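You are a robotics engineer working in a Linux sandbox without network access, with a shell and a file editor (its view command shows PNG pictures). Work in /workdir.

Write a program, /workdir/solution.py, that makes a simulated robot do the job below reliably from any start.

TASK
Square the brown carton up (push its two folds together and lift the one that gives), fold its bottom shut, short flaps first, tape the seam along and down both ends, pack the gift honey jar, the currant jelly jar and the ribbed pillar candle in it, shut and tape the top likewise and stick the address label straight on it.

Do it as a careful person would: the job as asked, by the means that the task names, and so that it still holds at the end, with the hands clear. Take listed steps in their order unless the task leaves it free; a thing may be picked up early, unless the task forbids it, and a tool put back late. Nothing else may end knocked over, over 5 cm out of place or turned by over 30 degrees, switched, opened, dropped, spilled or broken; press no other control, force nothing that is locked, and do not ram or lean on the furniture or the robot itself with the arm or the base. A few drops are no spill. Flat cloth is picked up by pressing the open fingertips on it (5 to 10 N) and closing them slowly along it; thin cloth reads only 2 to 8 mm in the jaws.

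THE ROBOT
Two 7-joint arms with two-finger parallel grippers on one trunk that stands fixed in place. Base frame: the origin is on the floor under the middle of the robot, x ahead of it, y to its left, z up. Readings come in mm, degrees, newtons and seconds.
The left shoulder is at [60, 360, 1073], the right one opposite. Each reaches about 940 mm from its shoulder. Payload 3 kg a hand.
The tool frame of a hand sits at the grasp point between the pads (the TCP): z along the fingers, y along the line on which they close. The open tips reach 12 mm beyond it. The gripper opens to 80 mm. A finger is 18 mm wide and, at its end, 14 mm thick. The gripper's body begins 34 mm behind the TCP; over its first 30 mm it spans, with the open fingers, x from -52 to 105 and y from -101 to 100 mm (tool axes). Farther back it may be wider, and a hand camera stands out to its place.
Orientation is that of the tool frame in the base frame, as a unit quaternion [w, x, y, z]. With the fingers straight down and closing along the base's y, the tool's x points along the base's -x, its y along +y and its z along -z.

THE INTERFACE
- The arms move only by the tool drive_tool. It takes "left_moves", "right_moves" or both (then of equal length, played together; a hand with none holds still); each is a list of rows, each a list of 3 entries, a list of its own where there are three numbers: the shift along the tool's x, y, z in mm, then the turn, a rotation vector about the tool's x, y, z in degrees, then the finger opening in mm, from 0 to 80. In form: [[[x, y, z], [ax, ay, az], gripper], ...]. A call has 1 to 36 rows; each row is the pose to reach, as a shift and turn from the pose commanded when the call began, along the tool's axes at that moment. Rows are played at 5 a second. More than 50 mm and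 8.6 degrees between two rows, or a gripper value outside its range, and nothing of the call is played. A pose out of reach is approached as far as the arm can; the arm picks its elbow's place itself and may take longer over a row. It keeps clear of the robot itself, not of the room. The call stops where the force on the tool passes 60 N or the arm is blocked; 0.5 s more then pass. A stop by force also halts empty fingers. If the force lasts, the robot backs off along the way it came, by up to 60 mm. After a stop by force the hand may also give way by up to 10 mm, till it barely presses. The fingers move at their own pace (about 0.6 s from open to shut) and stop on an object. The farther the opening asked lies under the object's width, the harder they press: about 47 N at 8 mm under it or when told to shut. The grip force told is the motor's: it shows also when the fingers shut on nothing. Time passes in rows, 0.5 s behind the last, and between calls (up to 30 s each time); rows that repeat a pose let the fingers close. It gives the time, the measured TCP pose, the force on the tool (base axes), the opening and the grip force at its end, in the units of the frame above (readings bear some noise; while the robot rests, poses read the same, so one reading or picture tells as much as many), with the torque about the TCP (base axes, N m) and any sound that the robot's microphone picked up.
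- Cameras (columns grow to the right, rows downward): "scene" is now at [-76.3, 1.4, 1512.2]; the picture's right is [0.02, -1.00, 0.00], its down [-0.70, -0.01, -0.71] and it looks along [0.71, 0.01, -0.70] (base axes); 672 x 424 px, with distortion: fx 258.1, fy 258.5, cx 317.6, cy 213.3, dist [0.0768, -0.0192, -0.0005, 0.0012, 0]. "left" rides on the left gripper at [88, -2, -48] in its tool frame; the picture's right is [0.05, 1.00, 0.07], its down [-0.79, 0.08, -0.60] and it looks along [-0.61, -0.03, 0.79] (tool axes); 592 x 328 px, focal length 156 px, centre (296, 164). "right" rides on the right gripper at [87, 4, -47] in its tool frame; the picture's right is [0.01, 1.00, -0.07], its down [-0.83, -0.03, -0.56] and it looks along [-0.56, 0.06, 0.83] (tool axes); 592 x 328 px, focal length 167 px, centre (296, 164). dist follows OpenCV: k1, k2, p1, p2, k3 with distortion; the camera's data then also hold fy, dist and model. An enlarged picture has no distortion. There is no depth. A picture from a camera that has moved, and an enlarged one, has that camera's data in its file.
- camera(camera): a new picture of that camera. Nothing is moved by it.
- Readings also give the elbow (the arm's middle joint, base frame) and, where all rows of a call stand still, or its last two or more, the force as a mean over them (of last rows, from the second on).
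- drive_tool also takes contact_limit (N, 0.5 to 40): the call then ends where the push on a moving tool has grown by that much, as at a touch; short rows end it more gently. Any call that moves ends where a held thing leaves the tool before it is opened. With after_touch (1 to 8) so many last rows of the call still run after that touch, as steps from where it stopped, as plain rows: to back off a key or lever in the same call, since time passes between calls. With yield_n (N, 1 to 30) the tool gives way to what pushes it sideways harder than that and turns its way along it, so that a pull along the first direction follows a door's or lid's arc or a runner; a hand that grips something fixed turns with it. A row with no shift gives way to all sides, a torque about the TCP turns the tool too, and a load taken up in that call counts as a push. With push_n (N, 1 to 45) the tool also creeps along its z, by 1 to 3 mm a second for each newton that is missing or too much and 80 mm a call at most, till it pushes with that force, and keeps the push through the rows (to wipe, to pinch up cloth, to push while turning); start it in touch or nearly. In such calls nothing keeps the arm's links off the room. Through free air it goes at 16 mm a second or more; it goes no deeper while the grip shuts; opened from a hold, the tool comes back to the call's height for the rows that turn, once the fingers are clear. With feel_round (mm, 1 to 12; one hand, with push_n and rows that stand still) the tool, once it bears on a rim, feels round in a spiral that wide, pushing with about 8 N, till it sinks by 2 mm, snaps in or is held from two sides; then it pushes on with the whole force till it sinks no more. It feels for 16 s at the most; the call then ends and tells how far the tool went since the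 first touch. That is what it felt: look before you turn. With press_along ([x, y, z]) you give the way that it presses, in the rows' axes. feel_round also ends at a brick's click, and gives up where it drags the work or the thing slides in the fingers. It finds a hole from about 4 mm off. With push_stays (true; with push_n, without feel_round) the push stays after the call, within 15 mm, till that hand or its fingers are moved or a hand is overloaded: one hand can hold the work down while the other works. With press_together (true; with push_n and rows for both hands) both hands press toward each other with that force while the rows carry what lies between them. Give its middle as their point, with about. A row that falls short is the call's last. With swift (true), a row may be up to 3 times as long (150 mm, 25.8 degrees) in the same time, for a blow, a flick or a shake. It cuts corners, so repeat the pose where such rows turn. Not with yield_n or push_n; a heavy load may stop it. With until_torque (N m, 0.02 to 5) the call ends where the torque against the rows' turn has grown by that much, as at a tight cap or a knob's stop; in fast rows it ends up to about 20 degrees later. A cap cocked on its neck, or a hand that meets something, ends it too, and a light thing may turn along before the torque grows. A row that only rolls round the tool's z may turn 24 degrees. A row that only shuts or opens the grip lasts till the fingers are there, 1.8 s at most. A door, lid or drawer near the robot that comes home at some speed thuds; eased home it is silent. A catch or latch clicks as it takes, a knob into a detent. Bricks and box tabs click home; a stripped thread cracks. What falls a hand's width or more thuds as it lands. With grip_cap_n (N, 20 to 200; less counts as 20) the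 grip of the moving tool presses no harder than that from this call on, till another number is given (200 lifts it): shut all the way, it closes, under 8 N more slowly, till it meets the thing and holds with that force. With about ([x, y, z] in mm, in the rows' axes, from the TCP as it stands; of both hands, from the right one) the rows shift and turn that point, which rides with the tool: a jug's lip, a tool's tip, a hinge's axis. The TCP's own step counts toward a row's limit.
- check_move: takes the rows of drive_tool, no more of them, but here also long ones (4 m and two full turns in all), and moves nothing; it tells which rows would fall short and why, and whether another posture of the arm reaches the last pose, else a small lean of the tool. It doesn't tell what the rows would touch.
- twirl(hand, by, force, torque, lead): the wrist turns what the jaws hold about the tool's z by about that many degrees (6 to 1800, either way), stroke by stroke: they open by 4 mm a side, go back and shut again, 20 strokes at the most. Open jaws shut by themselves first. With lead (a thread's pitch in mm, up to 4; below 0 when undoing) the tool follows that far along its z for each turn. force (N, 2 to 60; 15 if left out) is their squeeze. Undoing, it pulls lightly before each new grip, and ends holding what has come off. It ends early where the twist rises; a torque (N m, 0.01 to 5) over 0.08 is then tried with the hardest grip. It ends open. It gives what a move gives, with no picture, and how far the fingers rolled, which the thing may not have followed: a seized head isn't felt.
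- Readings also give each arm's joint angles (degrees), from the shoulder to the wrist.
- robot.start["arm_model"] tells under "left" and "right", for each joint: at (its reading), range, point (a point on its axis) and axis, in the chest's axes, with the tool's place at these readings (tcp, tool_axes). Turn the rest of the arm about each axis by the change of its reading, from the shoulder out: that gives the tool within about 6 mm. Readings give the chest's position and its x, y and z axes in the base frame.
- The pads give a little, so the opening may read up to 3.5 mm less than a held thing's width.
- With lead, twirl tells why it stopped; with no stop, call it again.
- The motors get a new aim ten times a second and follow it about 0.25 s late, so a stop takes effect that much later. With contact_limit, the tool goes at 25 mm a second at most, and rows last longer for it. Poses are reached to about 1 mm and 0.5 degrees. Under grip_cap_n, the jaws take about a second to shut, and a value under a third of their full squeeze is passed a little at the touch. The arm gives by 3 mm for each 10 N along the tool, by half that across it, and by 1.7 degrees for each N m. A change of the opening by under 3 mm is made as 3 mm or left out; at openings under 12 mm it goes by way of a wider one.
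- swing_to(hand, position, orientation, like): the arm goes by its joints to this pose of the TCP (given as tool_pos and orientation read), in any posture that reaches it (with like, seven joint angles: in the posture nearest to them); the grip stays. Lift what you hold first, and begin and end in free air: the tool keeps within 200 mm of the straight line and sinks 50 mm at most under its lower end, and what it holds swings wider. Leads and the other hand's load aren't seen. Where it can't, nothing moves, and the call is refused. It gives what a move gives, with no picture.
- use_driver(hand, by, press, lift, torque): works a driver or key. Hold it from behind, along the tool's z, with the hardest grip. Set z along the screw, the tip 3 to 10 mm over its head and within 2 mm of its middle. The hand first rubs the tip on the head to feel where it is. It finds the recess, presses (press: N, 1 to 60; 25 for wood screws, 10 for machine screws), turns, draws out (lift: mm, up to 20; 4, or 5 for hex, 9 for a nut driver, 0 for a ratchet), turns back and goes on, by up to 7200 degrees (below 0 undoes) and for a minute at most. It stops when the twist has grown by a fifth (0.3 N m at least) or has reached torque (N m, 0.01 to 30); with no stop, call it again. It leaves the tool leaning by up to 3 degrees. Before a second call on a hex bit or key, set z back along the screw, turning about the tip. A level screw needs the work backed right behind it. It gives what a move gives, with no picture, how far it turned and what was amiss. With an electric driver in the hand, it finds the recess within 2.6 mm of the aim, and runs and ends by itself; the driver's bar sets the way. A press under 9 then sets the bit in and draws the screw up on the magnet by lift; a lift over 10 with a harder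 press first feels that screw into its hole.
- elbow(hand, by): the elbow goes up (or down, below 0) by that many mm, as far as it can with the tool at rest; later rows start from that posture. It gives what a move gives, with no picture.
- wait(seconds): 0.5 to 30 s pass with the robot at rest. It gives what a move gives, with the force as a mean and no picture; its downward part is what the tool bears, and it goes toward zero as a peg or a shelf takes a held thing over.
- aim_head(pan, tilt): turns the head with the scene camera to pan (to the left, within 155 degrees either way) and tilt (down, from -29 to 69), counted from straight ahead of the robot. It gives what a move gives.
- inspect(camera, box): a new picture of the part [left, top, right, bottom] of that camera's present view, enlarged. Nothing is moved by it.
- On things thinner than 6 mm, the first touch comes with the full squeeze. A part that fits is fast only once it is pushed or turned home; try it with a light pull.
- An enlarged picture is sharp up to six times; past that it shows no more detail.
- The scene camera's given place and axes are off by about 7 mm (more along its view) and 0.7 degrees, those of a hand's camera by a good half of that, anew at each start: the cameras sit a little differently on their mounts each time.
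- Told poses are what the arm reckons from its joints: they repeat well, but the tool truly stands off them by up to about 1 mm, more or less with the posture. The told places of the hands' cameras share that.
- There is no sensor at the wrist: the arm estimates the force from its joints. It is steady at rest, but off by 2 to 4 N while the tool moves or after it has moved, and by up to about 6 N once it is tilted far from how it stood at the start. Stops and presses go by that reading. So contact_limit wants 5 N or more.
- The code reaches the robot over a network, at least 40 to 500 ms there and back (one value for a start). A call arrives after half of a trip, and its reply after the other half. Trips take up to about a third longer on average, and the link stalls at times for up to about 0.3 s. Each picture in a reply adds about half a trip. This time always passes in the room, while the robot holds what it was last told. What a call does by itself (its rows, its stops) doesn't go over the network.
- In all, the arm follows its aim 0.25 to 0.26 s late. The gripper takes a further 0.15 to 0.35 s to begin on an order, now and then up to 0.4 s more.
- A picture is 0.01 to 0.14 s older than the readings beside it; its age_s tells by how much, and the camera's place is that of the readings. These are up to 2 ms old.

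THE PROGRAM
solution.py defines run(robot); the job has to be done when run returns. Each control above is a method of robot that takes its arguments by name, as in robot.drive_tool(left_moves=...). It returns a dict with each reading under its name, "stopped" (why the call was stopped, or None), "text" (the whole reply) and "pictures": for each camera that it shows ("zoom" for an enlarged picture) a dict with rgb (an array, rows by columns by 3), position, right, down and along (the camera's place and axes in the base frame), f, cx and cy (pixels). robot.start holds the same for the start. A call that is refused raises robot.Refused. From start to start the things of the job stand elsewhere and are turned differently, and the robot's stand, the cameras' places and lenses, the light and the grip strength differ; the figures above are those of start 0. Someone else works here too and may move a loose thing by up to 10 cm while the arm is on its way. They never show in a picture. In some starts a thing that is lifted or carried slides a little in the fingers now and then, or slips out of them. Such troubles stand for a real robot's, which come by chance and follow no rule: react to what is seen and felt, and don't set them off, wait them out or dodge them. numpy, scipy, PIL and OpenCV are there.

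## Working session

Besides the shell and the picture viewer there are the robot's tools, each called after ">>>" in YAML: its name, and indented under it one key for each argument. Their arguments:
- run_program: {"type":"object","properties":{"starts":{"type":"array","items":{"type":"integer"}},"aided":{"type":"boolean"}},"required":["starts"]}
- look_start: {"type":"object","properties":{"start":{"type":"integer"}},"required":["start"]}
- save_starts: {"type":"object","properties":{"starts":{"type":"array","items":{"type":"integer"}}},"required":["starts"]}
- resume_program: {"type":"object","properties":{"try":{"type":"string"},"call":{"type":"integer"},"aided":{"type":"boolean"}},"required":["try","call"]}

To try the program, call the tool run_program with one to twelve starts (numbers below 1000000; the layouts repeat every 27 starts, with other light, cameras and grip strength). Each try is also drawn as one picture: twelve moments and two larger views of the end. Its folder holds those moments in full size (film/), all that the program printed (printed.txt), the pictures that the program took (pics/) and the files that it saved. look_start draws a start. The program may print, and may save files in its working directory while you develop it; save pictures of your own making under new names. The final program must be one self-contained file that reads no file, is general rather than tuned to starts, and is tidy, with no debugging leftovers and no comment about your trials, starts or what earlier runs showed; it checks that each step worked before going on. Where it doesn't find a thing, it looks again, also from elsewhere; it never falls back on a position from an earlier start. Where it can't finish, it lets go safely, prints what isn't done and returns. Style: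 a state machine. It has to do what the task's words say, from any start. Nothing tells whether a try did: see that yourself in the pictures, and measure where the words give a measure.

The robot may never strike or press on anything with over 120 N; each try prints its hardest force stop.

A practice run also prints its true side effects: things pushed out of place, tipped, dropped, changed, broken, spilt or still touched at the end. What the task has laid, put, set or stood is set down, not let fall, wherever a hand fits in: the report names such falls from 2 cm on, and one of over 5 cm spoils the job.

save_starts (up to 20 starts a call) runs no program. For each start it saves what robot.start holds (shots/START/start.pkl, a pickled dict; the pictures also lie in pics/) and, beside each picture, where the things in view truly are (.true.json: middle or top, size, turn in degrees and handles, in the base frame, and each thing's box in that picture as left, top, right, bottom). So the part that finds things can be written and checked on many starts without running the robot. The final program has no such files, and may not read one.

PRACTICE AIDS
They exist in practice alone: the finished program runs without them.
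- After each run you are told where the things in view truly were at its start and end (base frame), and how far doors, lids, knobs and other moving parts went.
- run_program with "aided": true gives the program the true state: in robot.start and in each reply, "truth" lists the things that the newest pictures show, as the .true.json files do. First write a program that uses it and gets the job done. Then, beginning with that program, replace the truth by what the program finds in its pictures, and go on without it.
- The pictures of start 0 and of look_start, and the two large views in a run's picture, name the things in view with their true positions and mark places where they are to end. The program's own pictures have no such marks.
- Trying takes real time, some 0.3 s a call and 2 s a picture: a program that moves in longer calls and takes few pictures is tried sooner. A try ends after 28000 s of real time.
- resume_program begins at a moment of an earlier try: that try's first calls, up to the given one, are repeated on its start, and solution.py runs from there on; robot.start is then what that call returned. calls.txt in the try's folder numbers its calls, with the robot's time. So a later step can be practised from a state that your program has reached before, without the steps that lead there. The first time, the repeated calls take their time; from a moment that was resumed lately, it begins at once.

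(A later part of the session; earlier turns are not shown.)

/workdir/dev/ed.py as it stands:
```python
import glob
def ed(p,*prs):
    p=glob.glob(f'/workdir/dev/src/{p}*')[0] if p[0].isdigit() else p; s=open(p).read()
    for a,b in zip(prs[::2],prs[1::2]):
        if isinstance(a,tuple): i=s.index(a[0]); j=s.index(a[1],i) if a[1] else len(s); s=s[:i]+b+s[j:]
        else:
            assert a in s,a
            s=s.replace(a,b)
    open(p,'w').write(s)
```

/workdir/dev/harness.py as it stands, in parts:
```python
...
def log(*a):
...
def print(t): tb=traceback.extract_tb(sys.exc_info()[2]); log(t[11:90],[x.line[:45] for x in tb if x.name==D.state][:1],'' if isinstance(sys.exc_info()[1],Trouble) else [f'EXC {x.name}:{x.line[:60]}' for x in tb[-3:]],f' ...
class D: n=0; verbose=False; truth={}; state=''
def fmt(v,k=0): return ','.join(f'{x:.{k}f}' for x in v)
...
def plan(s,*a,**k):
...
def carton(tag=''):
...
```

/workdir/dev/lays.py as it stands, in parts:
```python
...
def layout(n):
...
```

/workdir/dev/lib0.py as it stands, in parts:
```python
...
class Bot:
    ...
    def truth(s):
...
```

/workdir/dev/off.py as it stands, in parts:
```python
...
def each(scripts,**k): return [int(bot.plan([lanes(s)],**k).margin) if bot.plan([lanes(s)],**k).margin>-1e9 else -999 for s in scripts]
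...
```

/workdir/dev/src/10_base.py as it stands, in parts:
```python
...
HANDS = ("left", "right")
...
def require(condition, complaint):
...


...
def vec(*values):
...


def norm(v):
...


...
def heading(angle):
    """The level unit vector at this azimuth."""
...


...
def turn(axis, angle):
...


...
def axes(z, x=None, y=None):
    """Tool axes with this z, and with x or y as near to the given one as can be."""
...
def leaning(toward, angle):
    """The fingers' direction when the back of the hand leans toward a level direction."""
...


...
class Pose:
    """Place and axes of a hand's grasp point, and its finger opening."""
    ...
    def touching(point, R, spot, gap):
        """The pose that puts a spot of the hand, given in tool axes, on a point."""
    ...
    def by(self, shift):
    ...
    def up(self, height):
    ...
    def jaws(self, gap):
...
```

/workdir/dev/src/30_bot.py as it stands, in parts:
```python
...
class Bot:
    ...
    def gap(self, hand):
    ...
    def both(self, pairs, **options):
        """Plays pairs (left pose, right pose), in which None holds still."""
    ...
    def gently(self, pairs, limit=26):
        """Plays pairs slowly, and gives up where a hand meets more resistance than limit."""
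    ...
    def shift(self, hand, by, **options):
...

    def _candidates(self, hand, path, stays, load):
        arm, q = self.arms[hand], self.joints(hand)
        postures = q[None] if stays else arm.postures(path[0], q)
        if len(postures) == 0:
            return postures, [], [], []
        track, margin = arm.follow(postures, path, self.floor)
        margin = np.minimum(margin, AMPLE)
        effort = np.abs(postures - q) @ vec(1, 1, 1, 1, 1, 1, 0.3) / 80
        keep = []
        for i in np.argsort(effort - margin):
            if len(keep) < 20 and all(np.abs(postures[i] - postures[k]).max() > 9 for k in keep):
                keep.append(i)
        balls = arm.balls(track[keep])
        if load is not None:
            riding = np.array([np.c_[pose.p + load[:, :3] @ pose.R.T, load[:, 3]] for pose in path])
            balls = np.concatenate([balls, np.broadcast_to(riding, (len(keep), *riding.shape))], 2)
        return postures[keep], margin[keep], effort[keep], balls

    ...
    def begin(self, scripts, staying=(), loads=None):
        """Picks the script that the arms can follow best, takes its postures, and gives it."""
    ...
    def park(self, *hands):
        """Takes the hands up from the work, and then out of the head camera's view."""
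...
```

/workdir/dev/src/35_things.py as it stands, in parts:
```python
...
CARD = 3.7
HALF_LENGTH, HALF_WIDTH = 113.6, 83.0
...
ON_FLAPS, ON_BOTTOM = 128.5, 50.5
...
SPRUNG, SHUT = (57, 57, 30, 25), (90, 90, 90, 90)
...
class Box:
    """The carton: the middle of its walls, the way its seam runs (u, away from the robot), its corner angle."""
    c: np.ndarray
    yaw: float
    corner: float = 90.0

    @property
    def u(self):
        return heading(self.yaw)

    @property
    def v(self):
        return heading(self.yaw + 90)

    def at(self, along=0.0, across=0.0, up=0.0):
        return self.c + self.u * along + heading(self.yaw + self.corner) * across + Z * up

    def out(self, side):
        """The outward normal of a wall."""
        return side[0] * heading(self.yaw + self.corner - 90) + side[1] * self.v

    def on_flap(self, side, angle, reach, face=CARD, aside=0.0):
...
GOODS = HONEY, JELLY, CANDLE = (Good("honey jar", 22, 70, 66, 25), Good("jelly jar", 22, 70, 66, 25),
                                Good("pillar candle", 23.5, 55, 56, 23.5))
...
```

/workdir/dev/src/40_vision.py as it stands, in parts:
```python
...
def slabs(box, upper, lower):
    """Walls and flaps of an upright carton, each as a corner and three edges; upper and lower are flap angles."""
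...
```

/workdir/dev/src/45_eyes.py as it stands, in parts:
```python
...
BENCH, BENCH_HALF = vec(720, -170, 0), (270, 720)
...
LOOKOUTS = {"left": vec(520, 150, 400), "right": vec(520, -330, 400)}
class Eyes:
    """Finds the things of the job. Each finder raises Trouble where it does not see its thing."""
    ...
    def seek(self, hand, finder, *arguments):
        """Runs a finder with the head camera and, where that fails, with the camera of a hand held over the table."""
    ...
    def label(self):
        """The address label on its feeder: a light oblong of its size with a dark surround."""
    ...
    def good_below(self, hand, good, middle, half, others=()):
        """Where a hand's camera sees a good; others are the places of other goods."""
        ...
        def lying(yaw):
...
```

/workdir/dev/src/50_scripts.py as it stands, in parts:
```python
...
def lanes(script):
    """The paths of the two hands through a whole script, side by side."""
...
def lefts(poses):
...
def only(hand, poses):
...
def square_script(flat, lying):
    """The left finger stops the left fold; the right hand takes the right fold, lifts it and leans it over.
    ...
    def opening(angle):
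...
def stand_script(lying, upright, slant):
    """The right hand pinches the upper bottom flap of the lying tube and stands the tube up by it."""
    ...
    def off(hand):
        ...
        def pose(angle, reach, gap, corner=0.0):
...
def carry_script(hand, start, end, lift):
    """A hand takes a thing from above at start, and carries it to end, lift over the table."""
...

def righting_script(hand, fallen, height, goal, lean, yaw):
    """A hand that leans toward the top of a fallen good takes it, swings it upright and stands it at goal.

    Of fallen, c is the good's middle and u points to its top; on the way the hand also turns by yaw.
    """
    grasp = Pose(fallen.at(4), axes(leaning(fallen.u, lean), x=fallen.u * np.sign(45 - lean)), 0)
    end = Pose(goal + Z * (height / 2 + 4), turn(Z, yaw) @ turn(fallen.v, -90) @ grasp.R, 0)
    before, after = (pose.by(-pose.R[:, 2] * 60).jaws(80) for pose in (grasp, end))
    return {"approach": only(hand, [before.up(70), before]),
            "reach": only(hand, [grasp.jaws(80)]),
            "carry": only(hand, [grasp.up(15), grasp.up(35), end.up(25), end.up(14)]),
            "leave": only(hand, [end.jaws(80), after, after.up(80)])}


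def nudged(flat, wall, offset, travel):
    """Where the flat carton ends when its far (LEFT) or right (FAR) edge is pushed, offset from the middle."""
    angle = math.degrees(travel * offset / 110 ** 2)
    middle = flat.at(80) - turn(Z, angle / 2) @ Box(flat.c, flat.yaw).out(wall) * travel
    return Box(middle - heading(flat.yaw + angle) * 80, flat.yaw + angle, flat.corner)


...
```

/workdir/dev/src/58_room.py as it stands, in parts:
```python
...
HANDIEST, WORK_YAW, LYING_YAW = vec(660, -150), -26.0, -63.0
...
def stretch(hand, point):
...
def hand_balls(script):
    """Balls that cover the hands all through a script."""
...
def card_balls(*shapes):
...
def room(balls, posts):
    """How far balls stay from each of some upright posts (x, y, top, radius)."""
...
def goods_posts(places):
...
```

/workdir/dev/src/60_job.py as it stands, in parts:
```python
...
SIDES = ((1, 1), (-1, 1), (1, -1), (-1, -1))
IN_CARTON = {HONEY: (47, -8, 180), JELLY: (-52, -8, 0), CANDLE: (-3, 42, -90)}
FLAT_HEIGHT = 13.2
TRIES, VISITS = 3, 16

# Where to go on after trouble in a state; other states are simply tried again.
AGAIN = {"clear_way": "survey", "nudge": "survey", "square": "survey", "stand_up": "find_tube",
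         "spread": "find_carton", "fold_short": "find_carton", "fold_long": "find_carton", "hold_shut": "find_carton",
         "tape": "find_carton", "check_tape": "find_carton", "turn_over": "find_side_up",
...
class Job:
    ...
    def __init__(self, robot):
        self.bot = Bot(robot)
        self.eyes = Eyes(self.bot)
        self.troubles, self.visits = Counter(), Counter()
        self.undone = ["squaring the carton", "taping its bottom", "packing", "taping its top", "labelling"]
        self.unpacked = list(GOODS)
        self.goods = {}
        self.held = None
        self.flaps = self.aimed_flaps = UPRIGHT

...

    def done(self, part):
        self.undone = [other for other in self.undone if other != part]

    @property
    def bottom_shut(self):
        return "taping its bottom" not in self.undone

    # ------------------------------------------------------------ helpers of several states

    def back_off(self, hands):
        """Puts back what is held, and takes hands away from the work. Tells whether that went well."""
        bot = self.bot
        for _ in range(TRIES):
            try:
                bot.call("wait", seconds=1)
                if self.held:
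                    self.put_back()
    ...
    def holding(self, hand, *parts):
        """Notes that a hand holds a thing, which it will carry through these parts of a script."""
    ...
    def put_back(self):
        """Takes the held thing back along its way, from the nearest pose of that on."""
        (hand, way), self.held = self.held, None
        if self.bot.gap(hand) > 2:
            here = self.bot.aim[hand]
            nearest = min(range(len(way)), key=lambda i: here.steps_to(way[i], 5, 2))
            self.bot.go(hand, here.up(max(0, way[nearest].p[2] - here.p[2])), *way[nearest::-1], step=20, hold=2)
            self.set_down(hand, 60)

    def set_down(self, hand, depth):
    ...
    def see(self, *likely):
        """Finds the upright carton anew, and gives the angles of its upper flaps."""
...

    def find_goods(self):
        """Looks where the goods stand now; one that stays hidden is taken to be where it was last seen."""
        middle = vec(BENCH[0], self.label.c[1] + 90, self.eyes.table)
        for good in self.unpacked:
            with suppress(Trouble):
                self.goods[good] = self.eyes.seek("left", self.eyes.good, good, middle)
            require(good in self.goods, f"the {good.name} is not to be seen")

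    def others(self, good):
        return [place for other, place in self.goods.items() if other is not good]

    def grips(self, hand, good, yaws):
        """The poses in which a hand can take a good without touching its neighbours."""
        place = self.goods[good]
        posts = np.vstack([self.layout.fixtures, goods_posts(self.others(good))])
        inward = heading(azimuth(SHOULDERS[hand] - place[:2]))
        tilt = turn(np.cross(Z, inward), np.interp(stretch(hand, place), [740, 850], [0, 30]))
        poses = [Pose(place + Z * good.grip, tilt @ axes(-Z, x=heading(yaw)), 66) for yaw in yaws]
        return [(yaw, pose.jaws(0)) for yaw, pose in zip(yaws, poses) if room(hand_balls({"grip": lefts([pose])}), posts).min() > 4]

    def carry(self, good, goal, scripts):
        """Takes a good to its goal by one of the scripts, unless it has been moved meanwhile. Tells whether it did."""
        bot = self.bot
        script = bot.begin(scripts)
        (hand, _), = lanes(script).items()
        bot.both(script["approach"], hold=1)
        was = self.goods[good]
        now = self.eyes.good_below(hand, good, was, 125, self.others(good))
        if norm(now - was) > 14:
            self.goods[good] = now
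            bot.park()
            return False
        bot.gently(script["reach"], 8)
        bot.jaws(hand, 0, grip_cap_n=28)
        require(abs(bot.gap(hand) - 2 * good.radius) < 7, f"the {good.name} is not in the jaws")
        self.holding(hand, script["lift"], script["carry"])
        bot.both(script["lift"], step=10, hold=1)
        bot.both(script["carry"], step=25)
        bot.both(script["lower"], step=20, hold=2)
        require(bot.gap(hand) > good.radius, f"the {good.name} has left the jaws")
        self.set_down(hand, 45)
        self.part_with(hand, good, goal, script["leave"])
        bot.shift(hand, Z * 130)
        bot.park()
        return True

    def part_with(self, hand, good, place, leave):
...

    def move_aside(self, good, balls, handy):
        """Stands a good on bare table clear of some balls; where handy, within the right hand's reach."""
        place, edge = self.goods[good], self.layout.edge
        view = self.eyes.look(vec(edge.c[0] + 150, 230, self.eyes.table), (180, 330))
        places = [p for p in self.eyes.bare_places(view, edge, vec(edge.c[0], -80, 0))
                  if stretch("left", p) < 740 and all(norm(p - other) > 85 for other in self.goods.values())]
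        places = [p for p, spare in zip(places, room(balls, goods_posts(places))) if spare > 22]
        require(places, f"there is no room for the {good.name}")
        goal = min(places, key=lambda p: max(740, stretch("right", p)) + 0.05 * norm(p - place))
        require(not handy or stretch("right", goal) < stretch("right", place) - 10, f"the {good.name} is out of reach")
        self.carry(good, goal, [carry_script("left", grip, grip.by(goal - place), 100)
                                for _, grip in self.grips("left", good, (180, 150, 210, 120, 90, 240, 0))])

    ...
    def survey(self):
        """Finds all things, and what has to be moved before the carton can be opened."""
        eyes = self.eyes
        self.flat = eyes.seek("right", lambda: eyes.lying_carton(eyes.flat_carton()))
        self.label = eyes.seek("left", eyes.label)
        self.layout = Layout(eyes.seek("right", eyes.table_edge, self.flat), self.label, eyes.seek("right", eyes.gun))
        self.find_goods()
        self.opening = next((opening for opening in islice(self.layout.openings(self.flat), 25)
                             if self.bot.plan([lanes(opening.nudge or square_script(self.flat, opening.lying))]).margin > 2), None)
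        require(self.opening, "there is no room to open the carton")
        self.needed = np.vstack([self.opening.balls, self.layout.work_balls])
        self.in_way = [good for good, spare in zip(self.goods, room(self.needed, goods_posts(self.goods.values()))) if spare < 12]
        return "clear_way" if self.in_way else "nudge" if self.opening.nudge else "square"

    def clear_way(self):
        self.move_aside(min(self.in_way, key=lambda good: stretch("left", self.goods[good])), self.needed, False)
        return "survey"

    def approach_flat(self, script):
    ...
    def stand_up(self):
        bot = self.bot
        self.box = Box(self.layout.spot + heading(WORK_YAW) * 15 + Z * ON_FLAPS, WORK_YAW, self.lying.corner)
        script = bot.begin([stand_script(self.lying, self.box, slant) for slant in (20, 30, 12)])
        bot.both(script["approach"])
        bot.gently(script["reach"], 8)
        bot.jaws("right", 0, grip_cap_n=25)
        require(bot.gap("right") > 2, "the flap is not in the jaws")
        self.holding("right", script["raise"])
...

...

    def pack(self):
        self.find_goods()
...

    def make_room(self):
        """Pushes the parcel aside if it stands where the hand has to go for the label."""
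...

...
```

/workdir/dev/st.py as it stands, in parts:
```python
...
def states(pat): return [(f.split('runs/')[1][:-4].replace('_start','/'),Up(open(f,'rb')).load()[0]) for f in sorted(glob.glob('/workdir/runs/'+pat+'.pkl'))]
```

```bash
cd /workdir/dev; cat > /tmp/e1.py <<'E'
from ed import ed
ed('50', ('def righting_script', 'def nudged'), '''def righting_script(hand, fallen, height, goal, lean, yaw):
    """A hand that leans toward the top of a fallen good takes it, swings it upright and stands it at goal.

    Of fallen, c is the good's middle and u points to its top; on the way the hand also turns by yaw.
    """
    R = axes(leaning(fallen.u, lean), x=fallen.u * np.sign(45 - lean))
    grasp = Pose.touching(fallen.at(8), R, (0, 0, 5), 0)
    end = Pose.touching(goal + Z * (height / 2 + 8), turn(Z, yaw) @ turn(fallen.v, -90) @ R, (0, 0, 5), 0)
    before, after = (pose.by(-pose.R[:, 2] * 60).jaws(80) for pose in (grasp, end))
    return {"approach": only(hand, [before.up(70), before]),
            "reach": only(hand, [grasp.jaws(80)]),
            "carry": only(hand, [grasp.up(15), grasp.up(35), end.up(25), end.up(14)]),
            "leave": only(hand, [end.jaws(80), after, after.up(80)])}


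''')
ed('35', '''    def out(self, side):''', '''    def holds(self, point):
        return abs((point - self.c) @ self.u) < HALF_LENGTH and abs((point - self.c) @ self.v) < HALF_WIDTH

    def out(self, side):''')
ed('60',
'''IN_CARTON = {HONEY: (47, -8, 180), JELLY: (-52, -8, 0), CANDLE: (-3, 42, -90)}
''', '',
'''# Where to go on after''', '''# The places in the carton, in the order of filling: along, across, where the hand's camera points, and for which goods.
BERTHS = (47, -8, 180, (HONEY, JELLY)), (-52, -8, 0, (HONEY, JELLY)), (-3, 42, -90, (CANDLE,))

# Where to go on after''',
'''AGAIN = {"clear_way": "survey", "nudge": "survey", "square": "survey", "stand_up": "find_tube",
''', '''AGAIN = {"clear_way": "find_good", "pack": "find_good", "stand_good": "find_good",
         "nudge": "survey", "square": "survey", "stand_up": "find_tube",
''',
'''        self.held = None
        self.flaps = self''', '''        self.held = self.handled = None
        self.flaps = self''',
'''        (hand, way), self.held = self.held, None
        if self.bot.gap(hand) > 2:
            here = self.bot.aim[hand]
''', '''        (hand, way), self.held = self.held, None
        here = self.bot.aim[hand]
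        self.let_go_at = here.p
        if self.bot.gap(hand) > 2:
''',
'''        self.held = None
        self.bot.jaws(hand, min(80, self.bot.gap(hand) + 18))''', '''        self.held, self.let_go_at = None, self.bot.aim[hand].p
        self.bot.jaws(hand, min(80, self.bot.gap(hand) + 18))''',
('    def find_goods(self):', '    def grips('), '''    def find_goods(self):
        """Looks where the goods stand now; one that stays hidden is taken to be where it was last seen."""
        middle = vec(BENCH[0], self.label.c[1] + 90, self.eyes.table)
        for good in self.unpacked:
            with suppress(Trouble):
                self.goods[good] = self.eyes.seek("left", self.eyes.good, good, middle)
            require(good in self.goods, f"the {good.name} is not to be seen")

    def others(self, good):
        return [place for other, place in self.goods.items() if other is not good]

    def has_room(self, good, script):
        """Whether a hand that handles a good keeps off its neighbours."""
        return room(hand_balls(script), np.vstack([self.layout.fixtures, goods_posts(self.others(good))])).min() > 4

''',
'''        posts = np.vstack([self.layout.fixtures, goods_posts(self.others(good))])
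''', '',
'''if room(hand_balls({"grip": lefts([pose])}), posts).min() > 4]''', '''if self.has_room(good, {"": lefts([pose])})]''',
('    def carry(self', '        bot.gently(script["reach"], 8)'), '''    def carry(self, good, goal, scripts):
        """Takes a good to its goal by one of the scripts, unless it has been moved meanwhile."""
        bot, was = self.bot, self.goods[good]
        self.handled, self.let_go_at = good, was
        script = bot.begin(scripts)
        hand, = lanes(script)
        bot.both(script["approach"], hold=1)
        self.goods[good] = self.eyes.good_below(hand, good, was, 125, self.others(good))
        if norm(self.goods[good] - was) > 14:
            return bot.park()
''',
'''        bot.shift(hand, Z * 130)
        bot.park()
        return True
''', '''        self.handled = None
        bot.shift(hand, Z * 130)
        bot.park()
''',
('    def move_aside(self', '        place, edge ='), '''    def move_aside(self, good, balls):
        """Stands a good on bare table, clear of some balls and within easy reach."""
''',
'''        require(not handy or stretch("right", goal) < stretch("right", place) - 10, f"the {good.name} is out of reach")
''', '',
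'''self.needed, False)
        return "survey"
''', '''self.needed)
        return "survey"

    def find_good(self):
        """Looks whether the good that was last handled still stands."""
        eyes, good = self.eyes, self.handled
        if good:
            last = vec(*self.let_go_at[:2], eyes.table)
            hand = min(HANDS, key=lambda hand: norm(LOOKOUTS[hand][:2] - last[:2]))
            try:
                self.goods[good] = eyes.seek(hand, eyes.good, good, last)
            except Trouble:
                self.fallen = eyes.seek(hand, eyes.fallen_good, good, last, self.others(good))
                return "stand_good"
        return "pack" if self.bottom_shut else "survey"

    def stand_good(self):
        bot, good, goal = self.bot, self.handled, vec(*self.fallen.c[:2], self.eyes.table)
        scripts = [righting_script(hand, self.fallen, good.top, goal, lean, yaw)
                   for yaw in (0, 60, -60, 120, -120) for lean in (52, 32) for hand in HANDS]
        script = bot.begin([script for script in scripts if self.has_room(good, script)])
        hand, = lanes(script)
        bot.both(script["approach"], step=25)
        bot.gently(script["reach"], 8)
        bot.jaws(hand, 0, grip_cap_n=35)
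        require(abs(bot.gap(hand) - 2 * good.body) < 7, f"the {good.name} is not in the jaws")
        self.holding(hand, script["carry"])
        bot.both(script["carry"], step=10, hold=2)
        self.set_down(hand, 30)
        bot.both(script["leave"], step=12)
        bot.park()
        return "find_good"
''',
('    def pack(self):', '    def make_room(self):'), '''    def ways_into(self, good, place, camera):
        """The scripts that take a good to a place in the carton, where the hand's camera has to point a given way."""
        box, start = self.box, self.goods[good]
        yaws = [box.yaw] if box.holds(start) else camera + vec(0, 45, -45, 90, -90, 180)
        return [carry_script(hand, grip, Pose(place + Z * good.grip, turn(Z, camera - yaw) @ grip.R, 0), 190)
                for hand in sorted(HANDS, key=lambda hand: max(stretch(hand, place), stretch(hand, start)))
                if stretch(hand, start) < 770 for yaw, grip in self.grips(hand, good, yaws)]

    def pack(self):
        """Fills the next place in the carton. A jar that only the left hand reaches goes by way of the near place."""
        if not self.unpacked:
            self.done("packing")
            return "fold_short"
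        self.find_goods()
        for i, (along, across, camera, goods) in enumerate(BERTHS):
            place = self.box.at(along, across, 2 * CARD - ON_BOTTOM)
            if all(norm(place - other) > 40 for other in self.goods.values()):
                for good in (good for good in goods if i == 0 or good in self.unpacked):
                    scripts = self.ways_into(good, place, self.box.yaw + camera)
                    if self.bot.can_follow(scripts):
                        self.carry(good, place, scripts)
                        self.see()
                        return "pack"
        self.move_aside(self.unpacked[0], card_balls(slabs(self.box, self.flaps, SHUT)) + vec(0, 0, -40, 25))
        return "pack"

''',
'''        self.unpacked = list(GOODS)
''', '',
'''    # ------------------------------------------------------------ helpers of several states
''', '''    @property
    def unpacked(self):
        if "packing" not in self.undone:
            return []
        return [good for good in GOODS if not (self.bottom_shut and self.box.holds(self.goods[good]))]

    # ------------------------------------------------------------ helpers of several states
''',
'''                             if self.bot.plan([lanes(opening.nudge or square_script(self.flat, opening.lying))]).margin > 2), None)''',
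'''                             if self.bot.can_follow([opening.nudge or square_script(self.flat, opening.lying)])), None)''',
'''        self.box = Box(self.layout.spot + heading(WORK_YAW) * 15 + Z * ON_FLAPS, WORK_YAW, self.lying.corner)''',
'''        self.box = Box(self.layout.spot + Z * ON_FLAPS, WORK_YAW, self.lying.corner)''')
ed('30', '''    def _candidates(self''', '''    def can_follow(self, scripts):
        return self.plan([lanes(script) for script in scripts]).margin > 2

    def _candidates(self''')
E
python /tmp/e1.py 2>&1 || (cp /tmp/e1.py e1.py && python e1.py; rm e1.py); python b.py; cat aid.py | head -70; cat st.py off.py; sed -n 80,120p harness.py
```

```text
Traceback (most recent call last):
  File "/tmp/e1.py", line 1, in <module>
    from ed import ed
ModuleNotFoundError: No module named 'ed'
ok
def true_upright(guess,flaps,bottom):
    T=D.truth; th=corner_truth()
    if 'brown carton inside' in T: c=T['brown carton inside']; p=vec(*c['top'])
    else: c=T['brown carton']; p=min((vec(*c['centre'])+k*81.5*heading(c['yaw']+90) for k in(1,-1)),key=lambda q:norm(q-guess.c))
    p=p+heading(c['yaw'])*163*cos(th)/2; p[2]=guess.c[2]
    names=[f'brown carton {w} {"bottom" if bottom else "top"} flap' for w in(('left','right','back','front') if bottom else('left','right','front','back'))]
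    return Box(p,guess.yaw+wrap(c['yaw']-guess.yaw,180),th if bottom else 180-th),vec(*[T[n]['now'] if n in T else np.nan for n in names]),T['brown carton']['tilt']
def cmp(name,s,a,r):
    T=D.truth
    if name=='lying_carton':
        c=T['brown carton inside']; t=Box(Box(vec(*c['top']),c['yaw']).at(0,42,-83),c['yaw'],corner_truth())
        return f'{fmt(t.c[:2])},{t.yaw:.0f},{t.corner:.0f}'+(f' e {fmt(r.c-t.c)},{r.yaw-t.yaw:.0f},{r.corner-t.corner:.0f}' if r else ''),None
    if name=='upright_carton':
        a=(a[0],a[1][0]); t,f,tilt=true_upright(a[0],a[1],a[0].c[2]>s.table+100); bad=not r or norm(r[0].c-t.c)>7 or abs(r[0].yaw-t.yaw)>3 or np.nanmax(np.r_[0,abs(r[1]-f)])>12
        return f'{fmt(t.c[:2])},{t.yaw:.0f},{t.corner:.0f} [{fmt(f)}]'+(f' tilt {tilt}' if 3<abs(tilt)<177 else '')+(f' e {fmt((r[0].c-t.c)[:2])},{r[0].yaw-t.yaw:.0f},{r[0].corner-t.corner:.0f} [{fmt(np.where(np.isnan(f),r[1],r[1]-f))}]' if r else ''),bad and not 10<abs(tilt)<170 and (t,np.where(np.isnan(f),a[1],f))
    if name[:4]=='good':
        a=a if name!='good' else (0,*a)
        t=next(t for k,t in T.items() if a[1].name in k); p=vec(*t['centre'][:2],a[2][2])
        return f'{a[1].name[:3]} '+(f'e {fmt((r-p)[:2])}' if r is not None else str(t['centre'])+str(t['tilt'])),None
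    t=T['address label' if name=='label' else 'red tape gun']
    return f'e {fmt((r.c-t["centre"])[:2])},{wrap(r.yaw-t["yaw"],90):.0f}',None
_fit=fit_slabs
def fit_slabs(*a):
    r=_fit(*a); D.fit=r[1]; return r
_look=Eyes.look
def look(s,*a,**k):
    v=_look(s,*a,**k); D.views.append(v); return v
Eyes.look=look; D.views=[]; D.fit=0
def packv(v): return dict(v.picture,rgb=cv2.imencode('.png',v.picture['rgb'])[1],axes=v.axes,eye=v.eye)
def plain(x): return ('V',packv(x)) if isinstance(x,View) else ('B',x.c,x.yaw,x.corner) if isinstance(x,Box) else ('G',x.name) if isinstance(x,Good) else x
def watch(name):
    f=getattr(Eyes,name)
    def g(s,*a,**k):
        D.views=[]; r=err=sub=None; D.fit=0
        try: r=f(s,*a,**k)
        except Trouble as e: err=e
        try: txt,sub=cmp(name,s,a,r)
        except Exception as e: b=r[0] if isinstance(r,tuple) else r; txt=f'? {fmt(b.c[:2])},{b.yaw:.0f},{b.corner:.0f}' if isinstance(b,Box) else '?'; txt+=f' [{fmt(r[1])}]' if isinstance(r,tuple) else ''
        small=' e ' in ' '+txt and name!='upright_carton' and max(abs(float(x)) for x in txt.split('e ')[-1].split(',')[:4])<(9 if name=='good_below' else 5) and not (name[0:2]=='ly' and r.corner>9)
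        if not small and not (name=='gun' and r): log(f'   {name[:4]} {txt}'+(f' fit {D.fit:.2f}' if D.fit else '')+(' FAIL' if err else '')+(f' BAD@{D.n}' if sub else ''))
        pickle.dump(dict(name=name,args=[plain(x) for x in a],views=[packv(v) for v in D.views],table=s.table,balls=s.arm_balls(),truth=D.truth),open(f'see_{D.n:04d}_{name}_{a[name!="good"].name[:3] if name[:4]=="good" else ""}.pkl','wb'))
        if err: raise err
        return r
    setattr(Eyes,name,g)
for _n in('lying_carton','upright_carton','label','gun','good','good_below'): watch(_n)
_cal=Eyes.calibrate
def calibrate(s,cam,si):
    r=_cal(s,cam,si); log('   cal',cam,r,len(si),fmt(s.mounts[cam],1)); return r
Eyes.calibrate=calibrate
def watch2(name):
    f=getattr(Eyes,name)
    def g(s,*a,**k):
        D.views=[]; r=f(s,*a,**k)
        if D.state=='check_label' and r: log(f'   label on lid {fmt(turn(Z,-a[0].yaw)@(r.c-a[0].c))} turn {wrap(r.yaw-a[0].yaw,180):.1f}')
        if name!='label_near' or D.state[-5:]=='label': pickle.dump(dict(name=name,args=[plain(x) for x in a],views=[packv(v) for v in D.views],table=s.table,balls=s.arm_balls(),truth=D.truth),open(f'see_{D.n:04d}_{name}_.pkl','wb'))
        return r
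    setattr(Eyes,name,g)
for _n in('is_shut','seam_is_taped','end_is_taped','label_near'): watch2(_n)
import glob,io,pickle,sys,types,os
import off as m
class Up(pickle.Unpickler):
    def persistent_load(s,k): return None if k=='robot' else m.np.zeros(k,'uint8') if isinstance(k,tuple) else getattr(m,k)
def states(pat): return [(f.split('runs/')[1][:-4].replace('_start','/'),Up(open(f,'rb')).load()[0]) for f in sorted(glob.glob('/workdir/runs/'+pat+'.pkl'))]
"""offline: the program's own planner on a fake robot"""
import glob,pickle,sys,time,itertools,warnings
exec(''.join(open(f).read() for f in sorted(glob.glob('/workdir/dev/src/*.py'))))
np.set_printoptions(suppress=True,precision=0,linewidth=200)
class Fake:
    Refused=KeyError
    def __init__(s,n=9): s.start=pickle.load(open(f'/workdir/shots/{n}/start.pkl','rb'))
bot=Bot(Fake()); zt=740; bot.floor=zt+70
SIDES=list(itertools.product((1,-1),repeat=2))
def each(scripts,**k): return [int(bot.plan([lanes(s)],**k).margin) if bot.plan([lanes(s)],**k).margin>-1e9 else -999 for s in scripts]
def m(s,**k): return int(max(-99,bot.plan([lanes(s)],**k).margin))
def why(s,**k):
    p=bot.plan([lanes(s)],**k); names=['aloft']+[f'{n}{i}' for n,part in s.items() for i in range(len(part))]; B={}; out=[f'{p.margin:.0f}']
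    for h in p.paths:
        A=bot.arms[h]; tr,mg=A.follow(p.postures[h][None],p.paths[h],bot.floor); q=tr[0]; B[h]=A.balls(q)
        sp=np.minimum(q-A.low,A.high-q); sp[:,3]=np.minimum(sp[:,3],q[:,3]-28); i,j=np.unravel_index(sp.argmin(),sp.shape)
        tk=clearance(B[h][:,LIMB],TRUNK_BALLS)/2
        out.append(f'{h} {mg[0]:.0f} (j{j+1} {sp.min():.0f} @{names[i]}; trunk {tk.min():.0f} @{names[tk.argmin()]})')
    if len(B)==2:
        L,R=B['left'],B['right']; d=np.linalg.norm(L[:,:,None,:3]-R[:,None,:,:3],axis=-1)-L[:,:,None,3]-R[:,None,:,3]; hh=d[:,11:,11:].min(); d[:,11:,11:]=999
        i,a,b=np.unravel_index(d.argmin(),d.shape); out.append(f'apart {d.min():.0f} @{names[i]} {BN[a]}/{BN[b]} hh {hh:.0f}')
    return ' | '.join(out)
BN='elb elb f310 f235 f180 plate plate wside wrist top l7 flange knob end- body body end+ cam bracket fingers'.split()
        u=Up(io.BytesIO(base64.b64decode(b))); u.robot=robot; all.append(u.load())
    return min(all,key=lambda j:abs(j[0].bot.now['clock']-robot.start['clock'])+sum(norm(vec(*j[0].bot.now[k])-robot.start[k]) for k in('left_tool_pos','right_tool_pos','chest position')))
```

```bash
cd /workdir/dev; cat > e1.py <<'E'
from ed import ed
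ed('60','''                return "stand_good"
        return "pack" if''','''                return "stand_good"
        self.handled = None
        return "pack" if''')
E
python e1.py; cat > t6.py <<'E'
from st import *
from off import *
import off
for n,j in states('08[34]*/st_*_stand_up')+states('07[3-9]*/st_*_stand_up'):
    off.bot=j.bot
    box=Box(j.layout.spot+Z*ON_FLAPS,WORK_YAW,j.lying.corner)
    print(n,j.lying.c,j.layout.spot,each([stand_script(j.lying,box,s) for s in(20,30,12)]))
n,j=states('084_start0/st_0056*')[0]; off.bot=j.bot
for c in ((652,-23),(700,200),(780,100),(620,300)):
  for yaw in range(-180,180,45):
    f=Box(vec(*c,j.eyes.table+25),yaw); goal=vec(*c,j.eyes.table); t=time.time()
    S=[righting_script(h,f,70,goal,lean,y) for y in (0,60,-60,120,-120) for lean in (52,32) for h in HANDS]
    p=j.bot.plan([lanes(s) for s in S]); print(c,yaw,p.choice,int(p.margin),f'{time.time()-t:.1f}s',end=' | ')
  print()
E
python t6.py
```

```text
084/1/st_0121_stand_up [ 642. -217.  744.] [ 660. -150.  744.] [14, 10, 10]
084/13/st_0139_stand_up [ 653. -294.  738.] [ 660. -190.  738.] [21, 21, 15]
084/17/st_0137_stand_up [ 710. -207.  738.] [ 690. -150.  738.] [3, -25, 22]
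084/2/st_0121_stand_up [ 612. -244.  750.] [ 660. -150.  750.] [9, 6, 7]
084/3/st_0103_stand_up [ 680. -235.  739.] [ 660. -150.  739.] [20, 8, 19]
084/4/st_0111_stand_up [ 667. -172.  740.] [ 680. -150.  740.] [15, -15, 11]
084/6/st_0152_stand_up [ 680. -291.  746.] [ 670. -180.  746.] [22, 2, 20]
074/0/st_0093_stand_up [ 683. -226.  743.] [ 680. -150.  743.] [15, -16, 11]
074/13/st_0097_stand_up [ 653. -293.  738.] [ 660. -190.  738.] [20, 22, 14]
074/17/st_0116_stand_up [ 711. -173.  738.] [ 690. -150.  738.] [2, -26, 20]
074/3/st_0085_stand_up [ 679. -237.  739.] [ 660. -150.  739.] [20, 9, 19]
074/6/st_0109_stand_up [ 654. -309.  746.] [ 670. -180.  746.] [22, 2, 17]
074/8/st_0107_stand_up [ 656. -151.  750.] [ 680. -150.  750.] [13, -21, 10]
(652, -23) -180 4 22 0.3s | (652, -23) -135 0 22 0.1s | (652, -23) -90 7 22 0.5s | (652, -23) -45 3 22 0.3s | (652, -23) 0 3 -24 1.4s | (652, -23) 45 2 22 0.2s | (652, -23) 90 16 21 1.2s | (652, -23) 135 1 22 0.1s | 
(700, 200) -180 6 19 0.5s | (700, 200) -135 0 22 0.1s | (700, 200) -90 0 22 0.1s | (700, 200) -45 6 5 1.4s | (700, 200) 0 2 -47 1.4s | (700, 200) 45 2 22 0.2s | (700, 200) 90 2 22 0.2s | (700, 200) 135 10 22 0.8s | 
(780, 100) -180 14 21 1.1s | (780, 100) -135 4 21 0.4s | (780, 100) -90 13 10 1.4s | (780, 100) -45 3 -101 1.4s | (780, 100) 0 6 -101 1.5s | (780, 100) 45 2 -42 1.5s | (780, 100) 90 10 22 0.9s | (780, 100) 135 16 22 1.4s | 
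(620, 300) -180 10 20 0.8s | (620, 300) -135 0 22 0.1s | (620, 300) -90 0 22 0.1s | (620, 300) -45 0 22 0.1s | (620, 300) 0 6 22 0.5s | (620, 300) 45 0 20 0.1s | (620, 300) 90 2 22 0.2s | (620, 300) 135 2 22 0.2s | 
```

```bash
cd /workdir/dev; cat > e1.py <<'E'
from ed import ed
ed('50', ('def righting_script', '    before, after ='), '''def righting_script(hand, good, fallen, lean, yaw):
    """A hand that leans toward the top of a fallen good takes it, swings it upright and turns it by yaw.

    With no lean it only turns the good, to get at it better. Of fallen, c is the middle and u points to the top.
    """
    R = axes(leaning(fallen.u, lean), x=fallen.u * np.sign(45 - lean))
    tip, rise = (90, good.top / 2 + 8 - good.body) if lean else (0, 0)
    grasp = Pose.touching(fallen.at(8), R, (0, 0, 5), 0)
    end = Pose.touching(fallen.at(up=rise), turn(Z, yaw) @ turn(fallen.v, -tip) @ R, (0, 0, 5), 0)
''')
ed('60',('        bot, good, goal = self.bot, self.handled','        script = bot.begin([script for script in scripts if self.has_room'),
'''        bot, good = self.bot, self.handled
        ways = [*product((0, 60, -60, 120, -120), (52, 32)), (120, 0), (-120, 0)]
        scripts = [righting_script(hand, good, self.fallen, lean, yaw) for yaw, lean in ways for hand in HANDS]
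''')
ed('45','''        self.fit = score
''','')
E
python e1.py; cat >> aid.py <<'E'
_fg=Eyes.fallen_good
def fallen_good(s,good,*a):
    r=_fg(s,good,*a); t=[t for k,t in D.truth.items() if good.name in k]
    log('   fallen',fmt(r.c),r.yaw,[(x['centre'],x['yaw'],x['tilt']) for x in t]); return r
Eyes.fallen_good=fallen_good
E
python b.py; cat src/55_tape.py
```

```text
ok


# ---------------------------------------------------------------- the tape gun
# Its axes: x from the handle to the roller, y toward the roll, z up as it lies.

ROLLER = vec(139, -54, 0)
ROLLER_RADIUS = 12.0
GUN_GRASP = vec(-42, -18, 0)
GUN_TO_TOOL = np.diag([-1.0, 1.0, -1.0])
GUN_BALLS = np.array([[*GUN_TO_TOOL @ (vec(x, y, 0) - GUN_GRASP), radius]
                      for x, y, radius in ((-135, -18, 22), (-95, -18, 22), (37, 8, 58), (105, -35, 35))])
GUN_HALF_THICKNESS = 28.0
TAPE_DOWN = 43.0
AT_WALL = HALF_LENGTH + ROLLER_RADIUS
UP_WALL, OVER_LID, DOWN_WALL = 0.0, 6.0, 88.0


def gun_pose(roller, travel, pitch, wind=0.0, slid=0.0):
    """The right hand that holds the gun's roller at a point, its handle pitched ahead from upright.

    The wrist is rolled on by wind; slid is how far the handle has come out of the jaws.
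    """
    x = -Z * cos(pitch) - travel * sin(pitch)
    y = -travel * cos(pitch) + Z * sin(pitch)
    gun = np.column_stack([x, y, np.cross(x, y)])
    return Pose(roller + gun @ (GUN_GRASP - ROLLER - X * slid), gun @ GUN_TO_TOOL @ turn(Z, wind), 0)


def brace_pose(box, kind):
    """The left hand pressing on the far long flap, clear of the gun's way."""
    point = box.at(-20, 56, LID)
    if kind == 0:
        return Pose.touching(point, axes(leaning(box.v, 28), x=box.v), (FINGER_HALF_WIDTH, 0, FINGER_END), 50)
    return pusher(point, box.v, 30, kind, 40)


def tape_script(box, grasp, fork, kind):
    """The gun is taken at grasp, run from the far end wall over the lid to the near one, and laid back.

    In a weak grip it sags as it is lifted; pressing its side against the carton's trues it up again.
    """
    def gun(along, up, pitch=OVER_LID, across=0.0, wind=0.0):
        return gun_pose(box.at(along, across, LID + up), -box.u, pitch, wind)

    brace, lifted, beside = brace_pose(box, kind), grasp.up(150), -HALF_WIDTH - GUN_HALF_THICKNESS
    aside = gun(50, 60, across=-230)
    return {"approach": [(fork, lifted.jaws(64)), (None, grasp.up(45).jaws(64))],
            "reach": rights([grasp.jaws(64)]),
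            "lift": rights([grasp.up(40), lifted]),
            "bring": rights([aside, gun(40, -58, across=-220)]),
            "true up": rights([gun(40, -58, across=beside + 2)]),
            "rise": rights([gun(40, -58, across=beside - 10), gun(50, 40, across=beside - 10)]),
            "start": rights([gun(AT_WALL + 20, -TAPE_DOWN, UP_WALL, wind=30), gun(AT_WALL, 30, UP_WALL), gun(70, 12)]),
            "change": lefts([fork.up(45), fork.up(60).by(box.v * 90), brace.up(45), brace]),
            "finish": rights([gun(0, 12), gun(-AT_WALL, 20), gun(-AT_WALL - 8, 0, DOWN_WALL),
                              gun(-AT_WALL, -TAPE_DOWN, DOWN_WALL), gun(-AT_WALL - 25, -TAPE_DOWN, 30)]),
            "back": rights([gun(-AT_WALL - 25, 60, 30), gun(-60, 70, 20, -130), aside, lifted]),
            "lay": rights([grasp.up(15)])}


def peek_script(box, lean):
    """The right hand holds its camera beyond the far end wall."""
    peek = Pose(box.at(125, 0, LID + 32), axes(leaning(box.u, lean), x=box.u), 80)
    return {"peek": rights([peek.by(Z * 60 - box.u * 40), peek])}


class TapeRun:
    """One pass of the gun's roller up the far end wall, along the seam and down the near end wall.

    Places are those of the roller's axle: along u from the carton's middle, and up from its lid.
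    """
    FAR_PUSH, LID_PUSH, NEAR_PUSH, HOLD = 6.5, 11.0, 8.5, 27.0

    def __init__(self, bot, box):
        self.bot, self.box = bot, box
        self.slid = self.wind = self.along = 0.0
        self.sink = 2.0
        self.tare = np.zeros(3)

    def go(self, *places, across=0.0, step=10):
        """Takes the roller through places (along, up, pitch)."""
        poses = [gun_pose(self.box.at(along, across, LID + up), -self.box.u, pitch, self.wind, self.slid)
                 for along, up, pitch in places]
        self.bot.go("right", *poses, step=step, angle=5, hold=2)

    def missing(self, push, outward):
        return push - (self.bot.force("right") - self.tare) @ outward

    def feel(self, by, what):
        """Moves the roller till it touches. Tells how far that was."""
        self.tare, start = self.bot.force("right"), self.bot.pose("right").p
        require(self.bot.touch("right", by), f"the gun's roller does not find {what}")
        self.bot.bear("left", self.HOLD)
        return norm(self.bot.pose("right").p - start)

    def land(self, along, across=0.0):
        """Feels for the lid, which tells how far the gun has slid out of the jaws."""
        self.along = along
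        self.go((along, 40, OVER_LID), across=across, step=20)
        self.slid += 40 - ROLLER_RADIUS - self.feel(-Z * 60, "the lid")

    def climb(self):
        """The wrist's roll presses the roller on the far wall. That prises weak jaws apart, so it goes by torque."""
        bot = self.bot
        self.go((self.along, 40, OVER_LID), across=-60)
        self.go((AT_WALL + 15, 40, UP_WALL), (AT_WALL + 15, -TAPE_DOWN, UP_WALL), step=25)
        self.go((AT_WALL + 8, -TAPE_DOWN, UP_WALL))
        tare, width = bot.torque("right"), bot.gap("right")
        wanted = self.FAR_PUSH * (ROLLER[0] - GUN_GRASP[0]) / 1000
        self.wind = 2.2 * wanted
        for up in np.linspace(-TAPE_DOWN, 0, 3, endpoint=False):
            while True:
                self.go((AT_WALL, up, UP_WALL), step=6)
                missing = wanted - (tare - bot.torque("right")) @ self.box.v
                prised = bot.gap("right") > width + 1
                if missing < 0.2 or self.wind > 26:
                    break
                require(prised or self.wind < 12, "the gun's roller does not find the far wall")
                self.wind += 7 if prised else max(1, 2 * missing)
        self.go((AT_WALL, 0, UP_WALL), step=6)
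        self.wind = 0.0
        self.go((AT_WALL, 0, UP_WALL), (AT_WALL + 8, 0, UP_WALL), (AT_WALL + 5, 30, UP_WALL))

    def roll_to(self, end):
        for self.along in (self.along, *np.linspace(self.along, end, math.ceil((self.along - end) / 35) + 1)):
            self.go((self.along, ROLLER_RADIUS - self.sink, OVER_LID))
            self.sink += np.clip(0.18 * self.missing(self.LID_PUSH, Z), -3, 3)

    def descend(self):
        """The gun points at the near wall, so that the push runs along its handle."""
        self.go((-HALF_LENGTH + 2, ROLLER_RADIUS - self.sink, OVER_LID), (-AT_WALL - 4, 18, OVER_LID))
        self.go(*((-AT_WALL - 10, 14, pitch) for pitch in np.linspace(OVER_LID, DOWN_WALL, 7)[1:]),
                (-AT_WALL - 14, -8, DOWN_WALL), (-AT_WALL - 11, -8, DOWN_WALL))
        self.along = self.feel(self.box.u * 30, "the near wall") - AT_WALL - 11 + 1
        for up in (-8, *np.linspace(-8, -TAPE_DOWN, 4)):
            self.go((self.along, up, DOWN_WALL), step=6)
            self.along += np.clip(0.25 * self.missing(self.NEAR_PUSH, -self.box.u), -2, 3)

    def cut(self):
        """Tips the handle up till the blade is heard to part the tape."""
        for pitch in (76, 64, 54, *range(46, 19, -5)):
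            self.go((self.along, -TAPE_DOWN, pitch))
            if "snap" in self.bot.now["text"]:
                break
            self.along += np.clip(0.8 * self.missing(5, -self.box.u), -3, 4)
        self.go((-AT_WALL - 25, -TAPE_DOWN, pitch))
```

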